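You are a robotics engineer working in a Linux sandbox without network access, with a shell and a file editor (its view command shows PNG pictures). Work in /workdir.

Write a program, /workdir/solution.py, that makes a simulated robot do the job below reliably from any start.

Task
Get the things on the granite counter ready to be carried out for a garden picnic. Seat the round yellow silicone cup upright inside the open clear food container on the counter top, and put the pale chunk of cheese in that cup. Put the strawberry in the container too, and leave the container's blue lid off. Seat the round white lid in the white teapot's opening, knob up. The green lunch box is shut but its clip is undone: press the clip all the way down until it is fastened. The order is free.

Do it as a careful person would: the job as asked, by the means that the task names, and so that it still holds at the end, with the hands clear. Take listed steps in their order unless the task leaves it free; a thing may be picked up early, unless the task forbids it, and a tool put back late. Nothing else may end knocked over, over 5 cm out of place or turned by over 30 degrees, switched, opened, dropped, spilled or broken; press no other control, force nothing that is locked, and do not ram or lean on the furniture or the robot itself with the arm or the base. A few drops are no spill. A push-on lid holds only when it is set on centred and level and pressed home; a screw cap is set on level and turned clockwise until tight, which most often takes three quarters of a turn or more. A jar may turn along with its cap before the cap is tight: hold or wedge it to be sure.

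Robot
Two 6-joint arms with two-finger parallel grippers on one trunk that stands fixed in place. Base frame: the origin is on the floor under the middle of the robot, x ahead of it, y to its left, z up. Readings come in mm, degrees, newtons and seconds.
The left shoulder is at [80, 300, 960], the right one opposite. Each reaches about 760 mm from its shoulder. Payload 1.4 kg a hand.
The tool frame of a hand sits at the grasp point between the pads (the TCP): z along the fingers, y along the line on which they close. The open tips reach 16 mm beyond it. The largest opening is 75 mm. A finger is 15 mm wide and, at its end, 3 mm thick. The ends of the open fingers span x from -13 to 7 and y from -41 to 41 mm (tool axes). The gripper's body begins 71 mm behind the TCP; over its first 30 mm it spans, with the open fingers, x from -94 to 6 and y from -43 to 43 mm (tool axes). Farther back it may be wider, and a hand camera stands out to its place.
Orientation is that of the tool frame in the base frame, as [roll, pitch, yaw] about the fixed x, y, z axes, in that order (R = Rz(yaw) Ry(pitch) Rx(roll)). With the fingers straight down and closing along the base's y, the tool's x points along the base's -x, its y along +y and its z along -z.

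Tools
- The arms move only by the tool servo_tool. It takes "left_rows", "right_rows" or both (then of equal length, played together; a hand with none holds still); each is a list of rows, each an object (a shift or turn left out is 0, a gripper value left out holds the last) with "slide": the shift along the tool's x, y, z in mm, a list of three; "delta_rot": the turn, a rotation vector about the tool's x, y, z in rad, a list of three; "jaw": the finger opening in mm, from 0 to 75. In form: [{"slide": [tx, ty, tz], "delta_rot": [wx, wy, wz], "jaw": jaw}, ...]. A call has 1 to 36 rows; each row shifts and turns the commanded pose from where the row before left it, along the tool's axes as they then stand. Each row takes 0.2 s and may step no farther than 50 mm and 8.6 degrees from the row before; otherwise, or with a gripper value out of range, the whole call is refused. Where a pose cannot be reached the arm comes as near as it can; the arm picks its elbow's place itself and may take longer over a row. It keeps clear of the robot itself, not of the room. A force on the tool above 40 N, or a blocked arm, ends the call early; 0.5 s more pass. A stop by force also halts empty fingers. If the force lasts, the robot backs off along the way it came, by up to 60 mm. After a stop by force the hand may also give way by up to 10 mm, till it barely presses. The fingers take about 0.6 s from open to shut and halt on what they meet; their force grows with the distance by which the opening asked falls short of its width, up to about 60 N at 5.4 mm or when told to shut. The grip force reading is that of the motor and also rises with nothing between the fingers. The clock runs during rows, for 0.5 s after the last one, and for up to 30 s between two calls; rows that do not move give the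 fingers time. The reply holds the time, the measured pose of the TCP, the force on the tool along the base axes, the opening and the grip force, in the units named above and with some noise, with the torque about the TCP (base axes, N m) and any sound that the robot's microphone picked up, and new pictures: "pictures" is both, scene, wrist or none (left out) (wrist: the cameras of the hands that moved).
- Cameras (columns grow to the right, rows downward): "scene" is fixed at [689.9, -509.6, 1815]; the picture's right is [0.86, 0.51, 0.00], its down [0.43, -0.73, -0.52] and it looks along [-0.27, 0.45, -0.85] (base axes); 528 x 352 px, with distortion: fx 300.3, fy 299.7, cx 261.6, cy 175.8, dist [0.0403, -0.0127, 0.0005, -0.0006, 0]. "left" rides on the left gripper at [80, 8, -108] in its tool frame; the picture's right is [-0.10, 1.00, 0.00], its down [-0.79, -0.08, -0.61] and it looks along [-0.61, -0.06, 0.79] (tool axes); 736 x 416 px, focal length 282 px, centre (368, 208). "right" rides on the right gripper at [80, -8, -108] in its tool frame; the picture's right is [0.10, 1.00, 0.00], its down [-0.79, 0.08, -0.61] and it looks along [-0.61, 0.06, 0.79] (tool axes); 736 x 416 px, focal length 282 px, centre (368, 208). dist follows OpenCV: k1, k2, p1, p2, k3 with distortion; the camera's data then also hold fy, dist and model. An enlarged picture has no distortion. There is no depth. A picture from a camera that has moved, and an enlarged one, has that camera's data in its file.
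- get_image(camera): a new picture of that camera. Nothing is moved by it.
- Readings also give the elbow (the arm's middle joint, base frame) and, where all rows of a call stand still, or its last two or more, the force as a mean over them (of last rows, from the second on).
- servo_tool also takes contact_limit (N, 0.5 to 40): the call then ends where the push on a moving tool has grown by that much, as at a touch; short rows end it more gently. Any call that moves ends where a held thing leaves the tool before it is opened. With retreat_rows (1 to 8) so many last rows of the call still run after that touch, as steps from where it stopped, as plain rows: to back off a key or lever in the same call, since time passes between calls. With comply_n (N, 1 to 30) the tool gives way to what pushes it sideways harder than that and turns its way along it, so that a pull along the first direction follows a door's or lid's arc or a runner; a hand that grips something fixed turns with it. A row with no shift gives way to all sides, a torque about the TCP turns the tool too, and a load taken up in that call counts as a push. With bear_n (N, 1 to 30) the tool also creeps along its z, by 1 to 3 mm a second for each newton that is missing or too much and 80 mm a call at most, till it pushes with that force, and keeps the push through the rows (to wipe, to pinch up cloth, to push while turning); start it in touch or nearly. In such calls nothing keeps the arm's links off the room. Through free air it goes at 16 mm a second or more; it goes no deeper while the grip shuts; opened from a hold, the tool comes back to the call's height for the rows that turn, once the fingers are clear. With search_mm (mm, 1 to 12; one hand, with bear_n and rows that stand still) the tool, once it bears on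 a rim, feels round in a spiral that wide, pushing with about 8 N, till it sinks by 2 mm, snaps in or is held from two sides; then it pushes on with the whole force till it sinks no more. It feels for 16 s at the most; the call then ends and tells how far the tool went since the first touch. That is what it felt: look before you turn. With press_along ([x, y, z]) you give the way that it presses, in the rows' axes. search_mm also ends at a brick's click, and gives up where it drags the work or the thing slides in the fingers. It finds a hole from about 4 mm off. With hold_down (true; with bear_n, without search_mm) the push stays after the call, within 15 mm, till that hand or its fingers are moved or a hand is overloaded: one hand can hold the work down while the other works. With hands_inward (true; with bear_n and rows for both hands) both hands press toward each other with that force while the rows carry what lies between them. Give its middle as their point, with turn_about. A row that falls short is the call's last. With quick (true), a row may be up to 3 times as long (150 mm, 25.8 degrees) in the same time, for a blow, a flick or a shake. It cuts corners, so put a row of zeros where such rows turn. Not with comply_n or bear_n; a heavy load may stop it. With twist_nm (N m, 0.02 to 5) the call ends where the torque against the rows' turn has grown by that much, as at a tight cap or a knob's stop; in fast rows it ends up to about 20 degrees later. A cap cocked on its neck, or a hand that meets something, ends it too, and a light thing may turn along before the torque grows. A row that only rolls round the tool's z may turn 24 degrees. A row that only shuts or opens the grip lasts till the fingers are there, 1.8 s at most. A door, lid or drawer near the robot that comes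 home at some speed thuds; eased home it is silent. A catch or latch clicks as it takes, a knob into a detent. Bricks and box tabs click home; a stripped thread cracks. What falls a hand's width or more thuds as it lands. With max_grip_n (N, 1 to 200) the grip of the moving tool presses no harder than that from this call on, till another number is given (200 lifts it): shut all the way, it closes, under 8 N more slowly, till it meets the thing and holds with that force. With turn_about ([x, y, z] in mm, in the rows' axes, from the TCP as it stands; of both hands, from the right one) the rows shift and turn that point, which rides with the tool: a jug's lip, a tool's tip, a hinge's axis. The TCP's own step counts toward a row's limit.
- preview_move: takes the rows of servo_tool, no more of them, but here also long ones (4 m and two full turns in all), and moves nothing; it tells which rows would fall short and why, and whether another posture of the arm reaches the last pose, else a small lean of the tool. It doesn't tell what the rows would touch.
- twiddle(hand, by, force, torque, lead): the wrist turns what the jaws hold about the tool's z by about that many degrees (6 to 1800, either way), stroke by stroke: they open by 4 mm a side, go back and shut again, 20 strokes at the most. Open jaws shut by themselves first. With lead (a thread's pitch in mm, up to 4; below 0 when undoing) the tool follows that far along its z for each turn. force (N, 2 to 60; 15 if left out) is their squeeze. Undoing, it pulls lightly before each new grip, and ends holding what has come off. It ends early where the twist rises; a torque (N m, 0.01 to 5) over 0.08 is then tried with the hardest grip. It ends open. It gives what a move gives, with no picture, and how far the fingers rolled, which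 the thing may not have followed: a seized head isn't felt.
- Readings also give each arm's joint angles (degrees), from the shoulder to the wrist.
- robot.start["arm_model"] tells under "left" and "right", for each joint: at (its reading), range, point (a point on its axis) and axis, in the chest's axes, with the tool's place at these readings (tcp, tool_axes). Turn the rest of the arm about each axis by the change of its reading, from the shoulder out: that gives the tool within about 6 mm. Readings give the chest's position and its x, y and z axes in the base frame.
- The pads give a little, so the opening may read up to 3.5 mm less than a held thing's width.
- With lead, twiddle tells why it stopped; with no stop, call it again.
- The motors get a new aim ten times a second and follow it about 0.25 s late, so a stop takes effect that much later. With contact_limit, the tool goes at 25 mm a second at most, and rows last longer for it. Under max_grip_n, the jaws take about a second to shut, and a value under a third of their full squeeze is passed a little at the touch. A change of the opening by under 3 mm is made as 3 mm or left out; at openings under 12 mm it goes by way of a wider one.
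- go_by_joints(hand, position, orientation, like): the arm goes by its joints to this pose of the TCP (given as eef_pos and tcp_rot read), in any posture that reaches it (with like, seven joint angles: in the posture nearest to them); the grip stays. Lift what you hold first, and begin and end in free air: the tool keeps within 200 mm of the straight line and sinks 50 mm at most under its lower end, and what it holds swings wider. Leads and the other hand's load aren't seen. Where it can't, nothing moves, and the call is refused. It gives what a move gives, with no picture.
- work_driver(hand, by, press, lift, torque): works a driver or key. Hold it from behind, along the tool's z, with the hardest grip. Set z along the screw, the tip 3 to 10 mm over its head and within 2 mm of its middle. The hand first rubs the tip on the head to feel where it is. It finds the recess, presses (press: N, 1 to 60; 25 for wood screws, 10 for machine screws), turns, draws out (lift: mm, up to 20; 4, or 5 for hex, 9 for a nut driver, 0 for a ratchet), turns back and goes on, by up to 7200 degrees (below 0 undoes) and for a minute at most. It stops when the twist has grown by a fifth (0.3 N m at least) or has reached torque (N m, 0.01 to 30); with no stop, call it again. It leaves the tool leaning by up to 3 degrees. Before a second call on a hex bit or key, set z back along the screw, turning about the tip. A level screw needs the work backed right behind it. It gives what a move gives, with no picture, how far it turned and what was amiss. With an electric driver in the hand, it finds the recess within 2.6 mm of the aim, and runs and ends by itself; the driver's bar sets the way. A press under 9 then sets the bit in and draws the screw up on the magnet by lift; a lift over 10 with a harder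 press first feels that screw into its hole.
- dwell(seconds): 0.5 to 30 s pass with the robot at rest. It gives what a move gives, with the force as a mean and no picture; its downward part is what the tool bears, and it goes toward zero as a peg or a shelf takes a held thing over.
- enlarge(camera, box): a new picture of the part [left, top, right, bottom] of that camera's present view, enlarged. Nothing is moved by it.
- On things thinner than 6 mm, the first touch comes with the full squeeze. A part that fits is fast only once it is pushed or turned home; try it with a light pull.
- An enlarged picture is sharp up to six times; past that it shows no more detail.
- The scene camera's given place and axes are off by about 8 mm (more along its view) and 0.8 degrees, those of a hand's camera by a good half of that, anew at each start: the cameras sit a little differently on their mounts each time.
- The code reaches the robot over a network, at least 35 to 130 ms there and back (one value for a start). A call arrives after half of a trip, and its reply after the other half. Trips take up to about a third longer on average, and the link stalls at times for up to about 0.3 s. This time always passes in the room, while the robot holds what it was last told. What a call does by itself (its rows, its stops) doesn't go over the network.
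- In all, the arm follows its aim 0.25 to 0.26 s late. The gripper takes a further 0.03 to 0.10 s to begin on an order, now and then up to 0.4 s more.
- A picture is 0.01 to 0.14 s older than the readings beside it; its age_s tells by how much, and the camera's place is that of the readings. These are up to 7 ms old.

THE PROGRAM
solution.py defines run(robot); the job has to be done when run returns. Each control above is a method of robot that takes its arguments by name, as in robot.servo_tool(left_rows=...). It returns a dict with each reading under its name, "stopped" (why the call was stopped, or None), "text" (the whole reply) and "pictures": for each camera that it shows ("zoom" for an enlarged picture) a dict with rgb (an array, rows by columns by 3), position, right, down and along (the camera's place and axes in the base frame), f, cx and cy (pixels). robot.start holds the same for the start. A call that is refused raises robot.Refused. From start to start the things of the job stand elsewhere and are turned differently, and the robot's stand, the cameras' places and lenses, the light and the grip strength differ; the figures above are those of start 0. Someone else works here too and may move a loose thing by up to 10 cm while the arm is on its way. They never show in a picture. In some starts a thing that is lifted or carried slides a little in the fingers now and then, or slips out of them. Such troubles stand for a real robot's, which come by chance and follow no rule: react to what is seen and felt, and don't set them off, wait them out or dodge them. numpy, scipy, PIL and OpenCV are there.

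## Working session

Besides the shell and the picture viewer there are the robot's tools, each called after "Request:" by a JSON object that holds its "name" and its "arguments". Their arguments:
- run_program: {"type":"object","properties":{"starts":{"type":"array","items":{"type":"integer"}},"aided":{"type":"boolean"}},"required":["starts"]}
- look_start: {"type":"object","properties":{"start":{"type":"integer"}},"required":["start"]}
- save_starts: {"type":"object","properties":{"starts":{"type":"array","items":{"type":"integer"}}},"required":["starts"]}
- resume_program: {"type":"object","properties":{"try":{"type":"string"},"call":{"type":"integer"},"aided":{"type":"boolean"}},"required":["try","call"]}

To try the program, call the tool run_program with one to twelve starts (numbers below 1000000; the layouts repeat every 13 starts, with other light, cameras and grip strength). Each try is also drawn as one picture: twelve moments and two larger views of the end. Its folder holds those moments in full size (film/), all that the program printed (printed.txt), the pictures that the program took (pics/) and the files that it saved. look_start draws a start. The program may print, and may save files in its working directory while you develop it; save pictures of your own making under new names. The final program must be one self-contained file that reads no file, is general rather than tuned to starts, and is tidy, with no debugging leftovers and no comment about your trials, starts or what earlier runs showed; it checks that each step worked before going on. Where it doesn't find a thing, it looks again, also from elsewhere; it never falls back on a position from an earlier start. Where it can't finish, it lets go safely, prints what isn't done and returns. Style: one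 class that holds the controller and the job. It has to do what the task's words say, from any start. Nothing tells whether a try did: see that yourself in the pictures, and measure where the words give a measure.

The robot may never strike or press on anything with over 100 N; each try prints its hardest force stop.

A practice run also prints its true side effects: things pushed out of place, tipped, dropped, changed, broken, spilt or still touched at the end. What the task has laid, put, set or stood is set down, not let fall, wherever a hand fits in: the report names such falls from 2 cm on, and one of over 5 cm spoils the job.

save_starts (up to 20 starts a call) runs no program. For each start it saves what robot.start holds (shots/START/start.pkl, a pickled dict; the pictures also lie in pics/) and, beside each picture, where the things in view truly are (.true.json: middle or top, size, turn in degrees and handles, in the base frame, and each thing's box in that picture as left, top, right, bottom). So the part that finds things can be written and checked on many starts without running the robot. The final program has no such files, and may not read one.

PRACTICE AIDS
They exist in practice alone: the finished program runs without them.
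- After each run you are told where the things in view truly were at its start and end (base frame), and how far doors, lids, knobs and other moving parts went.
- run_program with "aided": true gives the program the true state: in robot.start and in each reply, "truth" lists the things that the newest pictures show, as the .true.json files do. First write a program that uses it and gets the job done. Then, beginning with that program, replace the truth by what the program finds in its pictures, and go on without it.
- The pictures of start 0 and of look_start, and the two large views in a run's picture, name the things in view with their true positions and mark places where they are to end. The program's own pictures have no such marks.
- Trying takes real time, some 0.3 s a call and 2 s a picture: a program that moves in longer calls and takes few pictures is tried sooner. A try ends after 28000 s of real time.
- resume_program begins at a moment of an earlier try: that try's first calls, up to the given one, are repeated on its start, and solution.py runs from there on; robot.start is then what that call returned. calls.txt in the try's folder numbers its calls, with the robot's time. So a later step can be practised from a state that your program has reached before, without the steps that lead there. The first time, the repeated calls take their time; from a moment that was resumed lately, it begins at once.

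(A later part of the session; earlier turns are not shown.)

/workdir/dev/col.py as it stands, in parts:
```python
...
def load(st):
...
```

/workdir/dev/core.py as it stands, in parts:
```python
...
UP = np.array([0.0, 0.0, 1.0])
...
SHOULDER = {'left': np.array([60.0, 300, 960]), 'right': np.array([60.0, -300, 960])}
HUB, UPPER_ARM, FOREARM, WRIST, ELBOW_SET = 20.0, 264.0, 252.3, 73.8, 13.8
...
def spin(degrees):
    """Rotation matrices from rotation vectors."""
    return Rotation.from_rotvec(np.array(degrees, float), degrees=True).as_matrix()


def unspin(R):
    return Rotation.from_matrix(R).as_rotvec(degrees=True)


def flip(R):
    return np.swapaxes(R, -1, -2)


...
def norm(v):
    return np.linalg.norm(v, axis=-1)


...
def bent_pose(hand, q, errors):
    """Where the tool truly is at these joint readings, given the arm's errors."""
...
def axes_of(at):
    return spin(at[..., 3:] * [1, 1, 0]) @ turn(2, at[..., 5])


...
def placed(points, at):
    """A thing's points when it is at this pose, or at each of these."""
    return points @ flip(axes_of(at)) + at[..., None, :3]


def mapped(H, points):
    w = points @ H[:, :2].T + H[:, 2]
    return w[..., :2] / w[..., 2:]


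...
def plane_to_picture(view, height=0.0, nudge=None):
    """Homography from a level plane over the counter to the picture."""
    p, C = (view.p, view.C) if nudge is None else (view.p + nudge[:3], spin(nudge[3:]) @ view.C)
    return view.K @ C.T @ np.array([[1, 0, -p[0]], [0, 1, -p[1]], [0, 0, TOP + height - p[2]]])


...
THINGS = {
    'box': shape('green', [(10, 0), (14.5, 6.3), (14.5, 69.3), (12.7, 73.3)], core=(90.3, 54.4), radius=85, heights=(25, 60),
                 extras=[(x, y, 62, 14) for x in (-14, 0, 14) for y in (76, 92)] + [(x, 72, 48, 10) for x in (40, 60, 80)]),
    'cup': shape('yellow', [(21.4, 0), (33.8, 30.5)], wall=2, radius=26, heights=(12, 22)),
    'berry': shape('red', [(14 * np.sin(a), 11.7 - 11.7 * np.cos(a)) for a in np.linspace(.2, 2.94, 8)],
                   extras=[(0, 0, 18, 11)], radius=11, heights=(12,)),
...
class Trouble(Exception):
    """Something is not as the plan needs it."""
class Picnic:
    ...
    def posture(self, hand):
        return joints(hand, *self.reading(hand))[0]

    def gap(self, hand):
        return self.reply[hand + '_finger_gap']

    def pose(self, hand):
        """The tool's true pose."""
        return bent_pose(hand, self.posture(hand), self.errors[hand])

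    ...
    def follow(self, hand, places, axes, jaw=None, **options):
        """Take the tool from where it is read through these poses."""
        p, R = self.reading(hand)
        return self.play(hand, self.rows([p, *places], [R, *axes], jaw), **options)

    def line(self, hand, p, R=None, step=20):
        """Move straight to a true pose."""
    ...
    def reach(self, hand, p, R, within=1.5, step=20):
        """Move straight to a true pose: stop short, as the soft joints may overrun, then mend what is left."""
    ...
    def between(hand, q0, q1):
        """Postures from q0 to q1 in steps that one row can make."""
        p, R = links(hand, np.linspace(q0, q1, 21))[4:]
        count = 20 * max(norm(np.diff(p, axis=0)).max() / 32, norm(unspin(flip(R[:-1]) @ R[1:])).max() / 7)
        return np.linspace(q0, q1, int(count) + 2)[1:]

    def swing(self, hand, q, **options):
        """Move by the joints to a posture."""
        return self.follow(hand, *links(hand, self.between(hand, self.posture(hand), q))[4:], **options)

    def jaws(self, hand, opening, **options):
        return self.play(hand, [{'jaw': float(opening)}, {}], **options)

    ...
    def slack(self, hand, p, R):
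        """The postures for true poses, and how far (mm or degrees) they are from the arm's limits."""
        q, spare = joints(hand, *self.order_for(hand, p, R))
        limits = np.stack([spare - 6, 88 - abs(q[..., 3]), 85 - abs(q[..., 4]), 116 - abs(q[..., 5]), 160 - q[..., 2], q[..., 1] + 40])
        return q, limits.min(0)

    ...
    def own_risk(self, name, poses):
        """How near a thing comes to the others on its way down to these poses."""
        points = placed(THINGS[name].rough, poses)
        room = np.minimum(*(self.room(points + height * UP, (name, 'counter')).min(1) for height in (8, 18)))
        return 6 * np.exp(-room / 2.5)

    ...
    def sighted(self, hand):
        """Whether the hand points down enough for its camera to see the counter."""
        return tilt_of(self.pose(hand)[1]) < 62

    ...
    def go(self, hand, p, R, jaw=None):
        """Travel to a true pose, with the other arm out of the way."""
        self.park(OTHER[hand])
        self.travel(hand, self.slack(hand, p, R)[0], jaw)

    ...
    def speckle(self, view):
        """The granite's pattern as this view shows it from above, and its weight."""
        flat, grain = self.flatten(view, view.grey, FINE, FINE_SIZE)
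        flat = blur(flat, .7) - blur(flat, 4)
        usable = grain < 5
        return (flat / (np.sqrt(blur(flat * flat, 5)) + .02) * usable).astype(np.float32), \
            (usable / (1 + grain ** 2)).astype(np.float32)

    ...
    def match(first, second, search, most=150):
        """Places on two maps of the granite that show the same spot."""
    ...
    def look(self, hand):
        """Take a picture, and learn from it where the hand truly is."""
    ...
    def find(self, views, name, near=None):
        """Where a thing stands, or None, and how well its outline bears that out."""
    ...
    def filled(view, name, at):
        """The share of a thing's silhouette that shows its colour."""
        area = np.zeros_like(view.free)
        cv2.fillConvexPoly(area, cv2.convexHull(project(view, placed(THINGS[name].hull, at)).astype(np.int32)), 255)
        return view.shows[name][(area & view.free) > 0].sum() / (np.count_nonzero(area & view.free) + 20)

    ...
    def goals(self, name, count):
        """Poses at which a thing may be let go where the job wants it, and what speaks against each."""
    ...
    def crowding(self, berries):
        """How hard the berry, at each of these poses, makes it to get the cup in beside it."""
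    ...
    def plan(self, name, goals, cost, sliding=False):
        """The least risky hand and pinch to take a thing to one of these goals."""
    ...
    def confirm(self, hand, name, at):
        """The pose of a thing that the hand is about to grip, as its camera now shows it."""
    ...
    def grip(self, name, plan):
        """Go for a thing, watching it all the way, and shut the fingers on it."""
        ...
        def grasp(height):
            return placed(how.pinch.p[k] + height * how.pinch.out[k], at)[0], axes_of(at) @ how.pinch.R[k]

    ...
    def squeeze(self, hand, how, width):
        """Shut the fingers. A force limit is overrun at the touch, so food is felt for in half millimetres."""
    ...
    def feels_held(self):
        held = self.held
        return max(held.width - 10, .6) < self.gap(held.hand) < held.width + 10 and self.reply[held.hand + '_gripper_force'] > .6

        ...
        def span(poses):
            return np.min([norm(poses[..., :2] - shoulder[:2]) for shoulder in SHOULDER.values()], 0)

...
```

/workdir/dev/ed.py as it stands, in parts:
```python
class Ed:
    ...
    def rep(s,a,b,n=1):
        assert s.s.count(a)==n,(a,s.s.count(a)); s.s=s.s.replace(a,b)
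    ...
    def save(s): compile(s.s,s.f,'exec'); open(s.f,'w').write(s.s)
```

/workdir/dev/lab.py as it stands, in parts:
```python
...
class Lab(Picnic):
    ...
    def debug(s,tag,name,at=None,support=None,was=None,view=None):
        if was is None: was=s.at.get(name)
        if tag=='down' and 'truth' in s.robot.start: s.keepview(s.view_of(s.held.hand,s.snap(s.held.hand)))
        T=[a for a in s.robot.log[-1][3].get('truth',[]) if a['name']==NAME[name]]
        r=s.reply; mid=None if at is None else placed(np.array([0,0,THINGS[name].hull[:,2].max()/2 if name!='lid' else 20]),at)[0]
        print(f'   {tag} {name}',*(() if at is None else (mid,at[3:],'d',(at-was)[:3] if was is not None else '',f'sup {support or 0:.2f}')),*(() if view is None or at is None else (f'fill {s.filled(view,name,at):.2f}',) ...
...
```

```bash
cd /workdir && cat dev/full_wrapper.py; echo ------; cat dev/lab.py; echo ------; cat dev/dig.py; echo -----; cat dev/make.py; echo ----; cat dev/slit.py; echo; cat dev/ed.py
```

```text
import sys
sys.path.insert(0,'/workdir/dev')
from lab import *
def run(robot):
    c=Lab(robot); t=time.process_time()
    try: c.do_job()
    except BaseException:
        import traceback; traceback.print_exc(file=sys.stdout); raise
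    finally: c.done(); print('END calls',c.robot.n,'cpu',int(time.process_time()-t))
------
import pickle,time
from core import *
np.set_printoptions(suppress=True,precision=1,linewidth=190)
class Rec:
    def __init__(s,robot): s.robot=robot; s.start=robot.start; s.Refused=robot.Refused; s.n=0; s.log=[]
    def __getattr__(s,name):
        def f(**kw):
            s.n+=1; r=getattr(s.robot,name)(**kw); s.log.append((s.n,name,kw,{k:v for k,v in r.items() if k!='pictures'})); return r
        return f
class Lab(Picnic):
    def __init__(s,robot,state=None):
        super().__init__(Rec(robot)); s.views=[]
        if state:
            d=pickle.load(open(state,"rb")); s.robot.n=d.pop('n'); s.__dict__.update(d)
            s.at={k:(standing(*a) if len(a)==3 else a) for k,a in s.at.items()}; s.__dict__.pop('load',0); s.__dict__.pop('base',0)
    def mark(s,name):
        d={k:v for k,v in s.__dict__.items() if k not in('robot','views','reply')}; d['n']=s.robot.n
        pickle.dump(d,open(name+'.pkl','wb')); print('mark',name,'call',s.robot.n)
    def look(s,hand):
        p0,R0=s.pose(hand); v=super().look(hand); p,R=s.pose(hand); s.keepview(v)
        print(f' [{s.robot.n}] look',hand,v.sure and len(v.granite),'moved',p-p0,'at',p,'tilt',int(np.degrees(np.arccos(-R[2,2]))))
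        return v
    def keepview(s,v):
        d=dict(v.__dict__); [d.pop(k,None) for k in('cues','shows','grey','plain')]
        d.update(n=s.robot.n,poses={h:s.pose(h) for h in SIDE},gaps={h:s.gap(h) for h in SIDE},at={k:a.copy() for k,a in s.at.items()},white=s.white.get(v.hand))
        s.views.append(d)
    def zoom(s,v,X,rad):
        u=project(v,np.array(X,float)); H,W=v.rgb.shape[:2]; r=v.K[0,0]*rad/((X-v.p)@v.C[:,2])
        box=[int(max(0,u[0]-r*W/H)),int(max(0,u[1]-r)),int(min(W,u[0]+r*W/H)),int(min(H,u[1]+r))]
        try: P=s.robot.enlarge(camera=v.hand,box=box)['pictures']['zoom']
        except Exception as e: print('zoom',box,e); return
        pr,Rr=s.reading(v.hand); pt,Rt=s.pose(v.hand)
        z=SimpleNamespace(hand=v.hand,rgb=P['rgb'],p=v.p,C=v.C,K=np.array([[P['f'],0,P['cx']-.5],[0,P['f'],P['cy']-.5],[0,0,1]]),zoom=True,raw={k:P[k] for k in P if k!='rgb'})
        s.keepview(z); return z
    def tell(s,hand,tag='',want=None):
        r=s.reply; p,R=s.pose(hand)
        print(f' [{s.robot.n}] {tag} p',p,'' if want is None else f'err {p-want[0]} {unspin(R@want[1].T)}','F',np.array(r[hand+'_force']),'gap',r[hand+'_finger_gap'],r[hand+'_gripper_force'],r['stopped'] or '',[l for l in r['text'].split('\n') if any(w in l for w in('ound','click','thud','reach'))] or '')
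    def truth(s,*names):
        for a in s.robot.log[-1][3].get('truth',[]):
            if a['name'] in names: print('   truth',a['name'],a['centre'],a.get('yaw',''),a.get('tilt',''),a.get('now',''))
    def say(s,hand,tag,start):
        r=s.robot.get_image(camera=hand) if 'truth' in s.robot.start else {}
        print('  ',tag,s.pose(hand)[0]-start,np.array(s.reply[hand+'_force']),s.gap(hand),s.reply[hand+'_gripper_force'],s.clicks,[(a['now'] if 'now' in a else (a['centre'][0],a['tilt'])) for a in r.get('truth',[]) if a['name'] in('lunch box clip','lunch box')])
    def debug(s,tag,name,at=None,support=None,was=None,view=None):
        if was is None: was=s.at.get(name)
        if tag=='down' and 'truth' in s.robot.start: s.keepview(s.view_of(s.held.hand,s.snap(s.held.hand)))
        T=[a for a in s.robot.log[-1][3].get('truth',[]) if a['name']==NAME[name]]
        r=s.reply; mid=None if at is None else placed(np.array([0,0,THINGS[name].hull[:,2].max()/2 if name!='lid' else 20]),at)[0]
        print(f'   {tag} {name}',*(() if at is None else (mid,at[3:],'d',(at-was)[:3] if was is not None else '',f'sup {support or 0:.2f}')),*(() if view is None or at is None else (f'fill {s.filled(view,name,at):.2f}',)),*(('gap',s.gap(s.held.hand),r[s.held.hand+'_gripper_force']) if s.held else ()),*(('TRUE',np.array(T[0]['centre']),T[0]['yaw'],T[0]['tilt']) if T else ()))
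    def play(s,hand,rows,**kw):
        try: ok=super().play(hand,rows,**kw)
        except Trouble: print(f' [{s.robot.n}] !!',s.reply['stopped'],np.array(s.reply[hand+'_force'])); raise
        ex=[l[:140] for l in s.reply['text'].split('\n') if not any(l.startswith(w) for w in ('t:','left','right','chest','stops so','taken'))]
        if ex or not ok: print(f' [{s.robot.n}] !!',s.reply['stopped'],ex,np.array(s.reply[hand+'_force']))
        return ok
    def survey(s):
        if not s.at: super().survey()
    def done(s): pickle.dump((s.views,s.robot.log),open('log.pkl','wb'))
def gaze(cam,target,roll=0,hand='left'):
    d=np.array(target,float)-cam; az=np.degrees(np.arctan2(d[1],d[0])); t=np.degrees(np.arctan2(norm(d[:2]),-d[2]))
    R=aimed(az,t)@turn(2,roll)@turn(1,38-12); return np.array(cam)-R@[80,8*SIDE[hand],-108],R
NAME={'box':'lunch box','cup':'muffin cup','berry':'strawberry','cheese':'parmesan chunk','teapot':'teapot','lid':'teapot lid','container':'food container'}
------
import sys,re
for run in sys.argv[1:]:
    print('==',run); n=''; feel=[]
    for l in open(f'/workdir/runs/{run}/printed.txt'):
        l=l.rstrip(); m=re.match(r' \[(\d+)\] look (\w)\w+ (\w+).*tilt (\d+)',l)
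        if m: n=f'[{m[1]}{m[2]} t{m[4]}{"" if m[3]!="False" else " UNSURE"}]'; continue
        if l.startswith('   feel'): feel.append(l.split()[-1]); continue
        l=re.sub(r'np\.\w+\(([^)]*)\)',r'\1',l); l=re.sub(r'(\.\d)\d{3,}',r'\1',l); l=re.sub(r'\s+',' ',l).replace('[ ','[').replace('namespace','').replace('array','')
        w=l.split()
        if not w or w[0] in('hold','mark','clip') or l.startswith("{'box"): continue
        s=re.search(r'sup ([\d.]+)',l); d=re.search(r' d \[([^\]]*)\]',l); sup=float(s[1]) if s else 1; dd=max(abs(float(x)) for x in d[1].split()) if d else 0
        if w[0] in('take','in','host','locate') and sup>.45 and dd<3.5: continue
        if w[:2]==['check','container'] and dd<3 and sup>.5 or w[:2]==['check','free'] and sup>.6: continue
        if w[0]=='shut': l+=' feel '+' '.join(feel); feel=[]
        print(n if w[0] in('take','in','host','locate','check','down') else ' ',l[:175])
-----
"""core.py -> solution.py without the development lines"""
L=[l for l in open('/workdir/dev/core.py') if not (l.rstrip().endswith('#dev') or l.lstrip().startswith(('self.debug(','self.mark(')))]
s=''.join(L); compile(s,'s','exec'); assert 'debug' not in s and '#dev' not in s
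open('/workdir/solution.py','w').write(s); print(len(L),'lines; longest',max(map(len,L)))
----
from viz import *
import os,re
def slit(view,seat):
    heading=np.arctan2(*(view.p-seat[:3])[1::-1])+np.linspace(-1,1,41)[:,None]
    band=seat[:3]+np.stack(np.broadcast_arrays(42*np.cos(heading),42*np.sin(heading),np.arange(-2,24,.5)),-1)
    return ndimage.black_tophat(sample(view.grey,project(view,band)),(1,14)).max(1)
for run in sorted(os.listdir('../runs')):
    if run<'034' or not os.path.exists(f'../runs/{run}/log.pkl'): continue
    V,L=pickle.load(open(f'../runs/{run}/log.pkl','rb')); T={n:r.get('truth',[]) for n,_,_,r in L}; out=[]
    for d in V:
        t=[a for a in T.get(d['n'],[]) if a['name']=='teapot lid']
        if not t or not 1041<t[0]['centre'][2]<1047 or d.get('zoom') or 'teapot' not in d['at'] or d['gaps'][d['hand']]<22: continue
        v=SimpleNamespace(**d); v.grey=np.log(v.rgb.mean(2,dtype=np.float32)+10); seat=np.r_[v.at['teapot'][:3]+109*UP,0,0,0]; u=project(v,seat[:3]); dist=norm(v.p-seat[:3])
        if dist>270 or not (60<u[0]<676 and 50<u[1]<366): continue
        s=slit(v,seat); out.append(f"{d['n']}:t{t[0]['tilt']} dip{np.degrees(np.arcsin((v.p[2]-seat[2])/dist)):.0f} {np.percentile(s,50)*100:.0f}/{np.percentile(s,75)*100:.0f}")
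    if out: print(run,' | '.join(out))

class Ed:
    def __init__(s,f='/workdir/dev/core.py'): s.f=f; s.s=open(f).read()
    def rep(s,a,b,n=1):
        assert s.s.count(a)==n,(a,s.s.count(a)); s.s=s.s.replace(a,b)
    def span(s,a,b,new):
        assert s.s.count(a)==1,(a,s.s.count(a))
        i=s.s.index(a); j=s.s.index(b,i+1) if b else len(s.s); s.s=s.s[:i]+new+s.s[j:]
    def save(s): compile(s.s,s.f,'exec'); open(s.f,'w').write(s.s)
```

```bash
cd /workdir && ls runs | tail -22 | tr '\n' ' '; echo; d=$(ls -d runs/041_* | head -1); grep -n "max_grip" $d/calls.txt | head -5 | cut -c1-300; cd dev; python3 - <<'E'
import pickle,glob
from lab import *
V,L=pickle.load(open('../runs/040_start12/log.pkl','rb'))
last=None
for n,name,kw,r in L:
    for a in r.get('truth',[]):
        if a['name']=='teapot':
            s=(a['centre'],a['yaw'])
            if s!=last: print(n,s); last=s
for d in glob.glob('../runs/041_*'):
    try: V,L=pickle.load(open(d+'/log.pkl','rb'))
    except Exception as e: print(e); continue
    for n,name,kw,r in L:
        if 'max_grip_n' in kw: 
            h='left' if 'left_rows' in kw else 'right'
            print(n,kw,r[h+'_finger_gap'],r[h+'_gripper_force'])
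E
```

```text
031_start9 032_start0 033_start9 034_start1 034_start9 035_start1 036_start1 037_start1 037_start5 038_start1 038_start5 039_start1 040_start12 040_start2 040_start3 040_start5 041_start2 042_start3 043_start3 044_start3 045_start5 046_start5 
1 ([721.0, -330.0, 973.0], 4.0)
33 ([780.0, -344.0, 973.0], -1.0)
61 ([786.0, -347.0, 973.0], 4.0)
78 ([788.0, -347.0, 973.0], 4.0)
84 ([787.0, -347.0, 974.0], 4.0)
85 ([788.0, -347.0, 973.0], 4.0)
89 ([789.0, -347.0, 974.0], 4.0)
90 ([788.0, -347.0, 973.0], 4.0)
96 ([787.0, -348.0, 974.0], 3.0)
98 ([788.0, -348.0, 973.0], 3.0)
104 ([788.0, -349.0, 973.0], 2.0)
112 ([779.0, -349.0, 978.0], -2.0)
113 ([778.0, -349.0, 979.0], -2.0)
114 ([783.0, -361.0, 973.0], -18.0)
1 {'right_rows': [{'jaw': 34}, {}, {}], 'max_grip_n': 200} 33.7 0.2
2 {'right_rows': [{'jaw': 0}, {}, {}, {}], 'max_grip_n': 1} 27.2 2.8
3 {'right_rows': [{}, {}], 'max_grip_n': 1} 27.2 2.6
4 {'right_rows': [{'jaw': 33}, {}, {}], 'max_grip_n': 200} 33.3 0.0
5 {'right_rows': [{'jaw': 0}, {}, {}, {}], 'max_grip_n': 1} 26.9 3.7
6 {'right_rows': [{}, {}], 'max_grip_n': 1} 26.9 3.6
7 {'right_rows': [{'jaw': 40}, {}, {}], 'max_grip_n': 200} 40.1 0.1
8 {'right_rows': [{'jaw': 0}, {}, {}, {}], 'max_grip_n': 1} 27.5 2.6
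9 {'right_rows': [{}, {}], 'max_grip_n': 1} 27.5 2.7
10 {'right_rows': [{'jaw': 52}, {}, {}], 'max_grip_n': 200} 52.4 0.0
11 {'right_rows': [{'jaw': 0}, {}, {}, {}], 'max_grip_n': 1} 27.9 1.8
12 {'right_rows': [{}, {}], 'max_grip_n': 1} 27.9 1.8
13 {'right_rows': [{'jaw': 34}, {}, {}], 'max_grip_n': 200} 33.7 0.0
14 {'right_rows': [{'jaw': 0}, {}, {}, {}], 'max_grip_n': 1.5} 27.9 1.4
15 {'right_rows': [{}, {}], 'max_grip_n': 1.5} 27.9 1.8
16 {'right_rows': [{'jaw': 33}, {}, {}], 'max_grip_n': 200} 33.0 0.1
17 {'right_rows': [{'jaw': 0}, {}, {}, {}], 'max_grip_n': 1.5} 26.9 4.6
18 {'right_rows': [{}, {}], 'max_grip_n': 1.5} 26.9 4.6
19 {'right_rows': [{'jaw': 40}, {}, {}], 'max_grip_n': 200} 39.8 0.1
20 {'right_rows': [{'jaw': 0}, {}, {}, {}], 'max_grip_n': 1.5} 27.2 2.8
21 {'right_rows': [{}, {}], 'max_grip_n': 1.5} 27.2 2.7
22 {'right_rows': [{'jaw': 52}, {}, {}], 'max_grip_n': 200} 52.4 0.1
23 {'right_rows': [{'jaw': 0}, {}, {}, {}], 'max_grip_n': 1.5} 27.5 1.6
24 {'right_rows': [{}, {}], 'max_grip_n': 1.5} 27.5 1.8
25 {'right_rows': [{'jaw': 34}, {}, {}], 'max_grip_n': 200} 33.7 0.1
26 {'right_rows': [{'jaw': 0}, {}, {}, {}], 'max_grip_n': 2} 27.2 3.1
27 {'right_rows': [{}, {}], 'max_grip_n': 2} 27.2 3.1
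28 {'right_rows': [{'jaw': 33}, {}, {}], 'max_grip_n': 200} 33.3 0.1
29 {'right_rows': [{'jaw': 0}, {}, {}, {}], 'max_grip_n': 2} 26.9 4.0
30 {'right_rows': [{}, {}], 'max_grip_n': 2} 26.9 4.1
31 {'right_rows': [{'jaw': 40}, {}, {}], 'max_grip_n': 200} 40.1 0.0
32 {'right_rows': [{'jaw': 0}, {}, {}, {}], 'max_grip_n': 2} 27.5 2.7
33 {'right_rows': [{}, {}], 'max_grip_n': 2} 27.5 2.9
34 {'right_rows': [{'jaw': 52}, {}, {}], 'max_grip_n': 200} 52.4 0.0
35 {'right_rows': [{'jaw': 0}, {}, {}, {}], 'max_grip_n': 2} 27.9 1.6
36 {'right_rows': [{}, {}], 'max_grip_n': 2} 27.9 1.3
37 {'right_rows': [{'jaw': 34}, {}, {}], 'max_grip_n': 200} 33.7 0.0
38 {'right_rows': [{'jaw': 0}, {}, {}, {}], 'max_grip_n': 1} 27.2 3.0
39 {'right_rows': [{'jaw': 0}, {}, {}, {}], 'max_grip_n': 1.5} 27.2 3.0
40 {'right_rows': [{'jaw': 0}, {}, {}, {}], 'max_grip_n': 2} 27.2 2.6
41 {'right_rows': [{'jaw': 0}, {}, {}, {}], 'max_grip_n': 2.5} 27.2 3.2
42 {'right_rows': [{'jaw': 35}, {}, {}], 'max_grip_n': 200} 35.4 0.0
43 {'right_rows': [{'jaw': 0}, {}, {}, {}], 'max_grip_n': 1} 28.6 0.6
44 {'right_rows': [{'jaw': 0}, {}, {}, {}], 'max_grip_n': 1.5} 25.2 5.0
45 {'right_rows': [{'jaw': 0}, {}, {}, {}], 'max_grip_n': 2} 25.2 5.4
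46 {'right_rows': [{'jaw': 0}, {}, {}, {}], 'max_grip_n': 2.5} 25.2 5.0
47 {'right_rows': [{'jaw': 36}, {}, {}], 'max_grip_n': 200} 36.4 0.2
48 {'right_rows': [{'jaw': 0}, {}, {}, {}], 'max_grip_n': 1} 26.5 1.6
49 {'right_rows': [{'jaw': 0}, {}, {}, {}], 'max_grip_n': 1.5} 26.5 1.0
50 {'right_rows': [{'jaw': 0}, {}, {}, {}], 'max_grip_n': 2} 26.5 2.0
51 {'right_rows': [{'jaw': 0}, {}, {}, {}], 'max_grip_n': 2.5} 24.1 6.0
52 {'right_rows': [{'jaw': 50}, {}, {}], 'max_grip_n': 200} 50.3 0.0
```

```bash
cd /workdir/dev && cp core.py core_v7.py && cat > e1.py <<'E'
from ed import Ed
e=Ed()
# 1 reach
e.span("    def reach(self","    @staticmethod\n    def between",'''    def reach(self, hand, p, R, within=1.5, step=20):
        """Move by the joints to a true pose, then mend with the three big ones what their friction has left."""
        for i in range(14):
            here, axes = self.pose(hand)
            if norm((here - p) * [1, 1, .6]) < within * (1 + i / 12) and (i or norm(unspin(axes.T @ R)) < 3):
                return
            if i < 2:
                q = self.slack(hand, p, R)[0]
            else:
                q = self.posture(hand)
                J = (bent_pose(hand, q + .1 * np.eye(6)[:3], self.errors[hand])[0] - here) / .1
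                q[:3] += np.linalg.solve(J @ J.T + .3 * np.eye(3), J @ (p - here))
            self.swing(hand, q, step)
        if norm(self.pose(hand)[0] - p) > within + 8:
            raise Trouble('the hand did not get to its place')

''')
e.rep("def between(hand, q0, q1):","def between(hand, q0, q1, step=32):")
e.rep(".max() / 32, norm(unspin(flip(R[:-1]) @ R[1:])).max() / 7)",".max(), norm(unspin(flip(R[:-1]) @ R[1:])).max() * 4.6) / step")
e.rep("def swing(self, hand, q, **options):","def swing(self, hand, q, step=32, jaw=None):")
e.rep("self.between(hand, self.posture(hand), q))[4:], **options)","self.between(hand, self.posture(hand), q, step))[4:], jaw)")
e.rep("def follow(self, hand, places, axes, jaw=None, **options):","def follow(self, hand, places, axes, jaw=None):")
e.rep("[R, *axes], jaw), **options)","[R, *axes], jaw) + [{}])")
e.rep("    def hover(self",'''    def nodded(self, hand, p, R, height):
        """The pose so much higher from which the shoulder alone brings the tool down to the given one."""
        q = self.slack(hand, p, R)[0]
        q[1] -= np.degrees(height / (norm((p - SHOULDER[hand])[:2]) - HUB))
        return bent_pose(hand, q, self.errors[hand])

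    def hover(self''')
# 2 register
e.span("        for search in (20, 5):","    def look(self",'''        for rise in (0, -8, 8, -16):
            view.p, view.C = p0 + rise * UP, C0
            for search, least in ((45, 10), (12, 15), (5, 20)):
                pair = self.match(self.speckle(view), (self.texture, cover), search, 400)
                if pair is None or len(pair[0]) < least:
                    break
                view.granite = mapped(plane_to_picture(view), pair[0])
                view.p, view.C = p0, C0
                fit = optimize.least_squares(
                    lambda x: np.r_[(mapped(np.linalg.inv(plane_to_picture(view, 0, x)), view.granite) - pair[1]).ravel() / .6,
                                    x[:3] / 5, x[3:] / 1.5], np.zeros(6), loss='soft_l1')
                view.p, view.C = p0 + fit.x[:3], spin(fit.x[3:]) @ C0
            else:
                if norm(fit.x[:3]) < 30 and norm(fit.x[3:]) < 6:
                    view.doubt, view.sure = 2 * np.linalg.inv(fit.jac.T @ fit.jac), True
                    return
        view.p, view.C = p0, C0

''')
# 3 squeeze
e.span("    def squeeze(self","    def held_at",'''    def feels_held(self):
        return max(self.held.width - 10, .6) < self.gap(self.held.hand) < self.held.width + 10

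''')
e.rep("        self.squeeze(hand, how, width)\n","        self.jaws(hand, 0, max_grip_n=how.squeeze)\n")
e.rep("[{'jaw': float(opening)}, {}], **options)","[{'jaw': float(opening)}, {}, {}, {}], **options)")
e.rep("lean=0, over=0, soft=False):","lean=0, over=0):")
e.rep("28)), 1.4, 24, 4,","28)), 1.5, 24, 4,")
e.rep("(5, 18)), 10, 72, soft=True),","(5, 18)), 10, 72),")
e.rep("38)), 1.8, 24, 5,","38)), 2.5, 24, 5,")
e.rep("(20, 30)), 10, 69, soft=True),","(19, 27)), 10, 69),")
e.rep("((-23, 23), (-11, 11), (5, 18)), 5, 72)","((-23, 23), (-11, 11), (4.5, 14)), 5, 72)")
# grip
e.span("        def grasp(height):","        p, R = self.pose(hand)\n        self.jaws(hand, 0",'''        def grasp():
            return placed(how.pinch.p[k], at)[0], axes_of(at) @ how.pinch.R[k]

        self.go(hand, *self.hover(hand, *grasp(), 70), width + how.wide)
        for height, within in ((24, 3), (0, 1.5), (0, 2.5)):
            if self.sighted(hand):
                at = self.confirm(hand, name, at, 12 if height else 6)
            self.reach(hand, *self.nodded(hand, *grasp(), height), within, 14)
''')
e.span("    def confirm(self","    def grip(self",'''    def confirm(self, hand, name, at, trust):
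        """The pose of a thing about to be gripped, as the hand's camera shows it; a shift under `trust` is followed."""
        view = self.look(hand)
        seen, support = self.find([view], name, at)
        self.debug('take', name, seen, support, at, view)
        if support > .4 and norm(seen[:2] - at[:2]) < trust:
            return seen
        if support > .5 and view.sure and norm(seen[:2] - at[:2]) < 12:
            return seen
        if support > .5 and view.sure or self.filled(view, name, at) < .3:
            raise Trouble(f'the {name} is not where it was')
        return at

''')
# goals
e.span("        u = self.chance.uniform(-1, 1, (count, 6))","    def crowding",'''        u = self.chance.uniform(-1, 1, (count, 6))
        local = np.mean(how.spots, 1) + np.ptp(how.spots, axis=1) * u[:, :3] / 2
        if name == 'berry':
            local[:, 0] = np.sign(local[:, 0]) * 16 + .6 * local[:, 0]
        poses = np.c_[placed(local, self.at[how.host]), u[:, 3:] * [how.lean, how.lean, 180]]
        poses[:, 2] += poses[:, 2] - placed(THINGS[name].rough, poses)[..., 2].min(1).clip(None, poses[:, 2])
        cost = (local[:, 2] - how.spots[2][0]) / (4 if name == 'cup' else 10) + (u[:, 3:5] ** 2).sum(1) * how.lean / 15
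        if how.host == 'container':
            cost += self.own_risk(name, poses)
        if name == 'cup' and 'berry' in self.at:
            cost += 3 * np.exp((42 - norm(poses[:, :2] - self.at['berry'][:2])) / 3)
        if name == 'berry':
            cost += self.crowding(poses)
        return poses[cost < cost.min() + 6], cost[cost < cost.min() + 6]

''')
e.rep("cups, cost = self.goals('cup', 500)","cups, cost = self.goals('cup', 700)")
e.rep("(41 - norm(berries","(42 - norm(berries")
e.rep("goals = self.goals(name, 600)","goals = self.goals(name, 2500 if name == 'cup' else 1000)")
e.rep("        self.reach(plan.hand, plan.goal[:3] - R @ self.held.place, R, 2.5, 7)\n",
"        self.line(plan.hand, plan.goal[:3] - R @ self.held.place, R, 7)\n        self.reach(plan.hand, plan.goal[:3] - R @ self.held.place, R, 4, 7)\n")
e.save()
E
python3 e1.py && grep -n "rough" core.py | head
```

```text
137:                           rough=hull[::len(hull) // 40 + 1], extent=np.r_[norm(hull), norm(extras[:, :3]) + extras[:, 3]].max(),
336:        """Take the tool from where it is read through these poses."""
452:        points = placed(THINGS[name].rough, poses)
497:                load = THINGS[self.held.name].rough @ self.held.axes.T + self.held.place
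697:    def weighed(view, roughness):
698:        doubt = view.doubt + np.diag([roughness] * 3 + [roughness / 4] * 3) ** 2
854:        """The pose near a rough place at which a thing's outline meets the strongest edges."""
1048:        poses[:, 2] += poses[:, 2] - placed(THINGS[name].rough, poses)[..., 2].min(1).clip(None, poses[:, 2])
1071:        return poses[self.room(placed(THINGS[name].rough, poses), (name, 'counter')).min(1) > 25]
```

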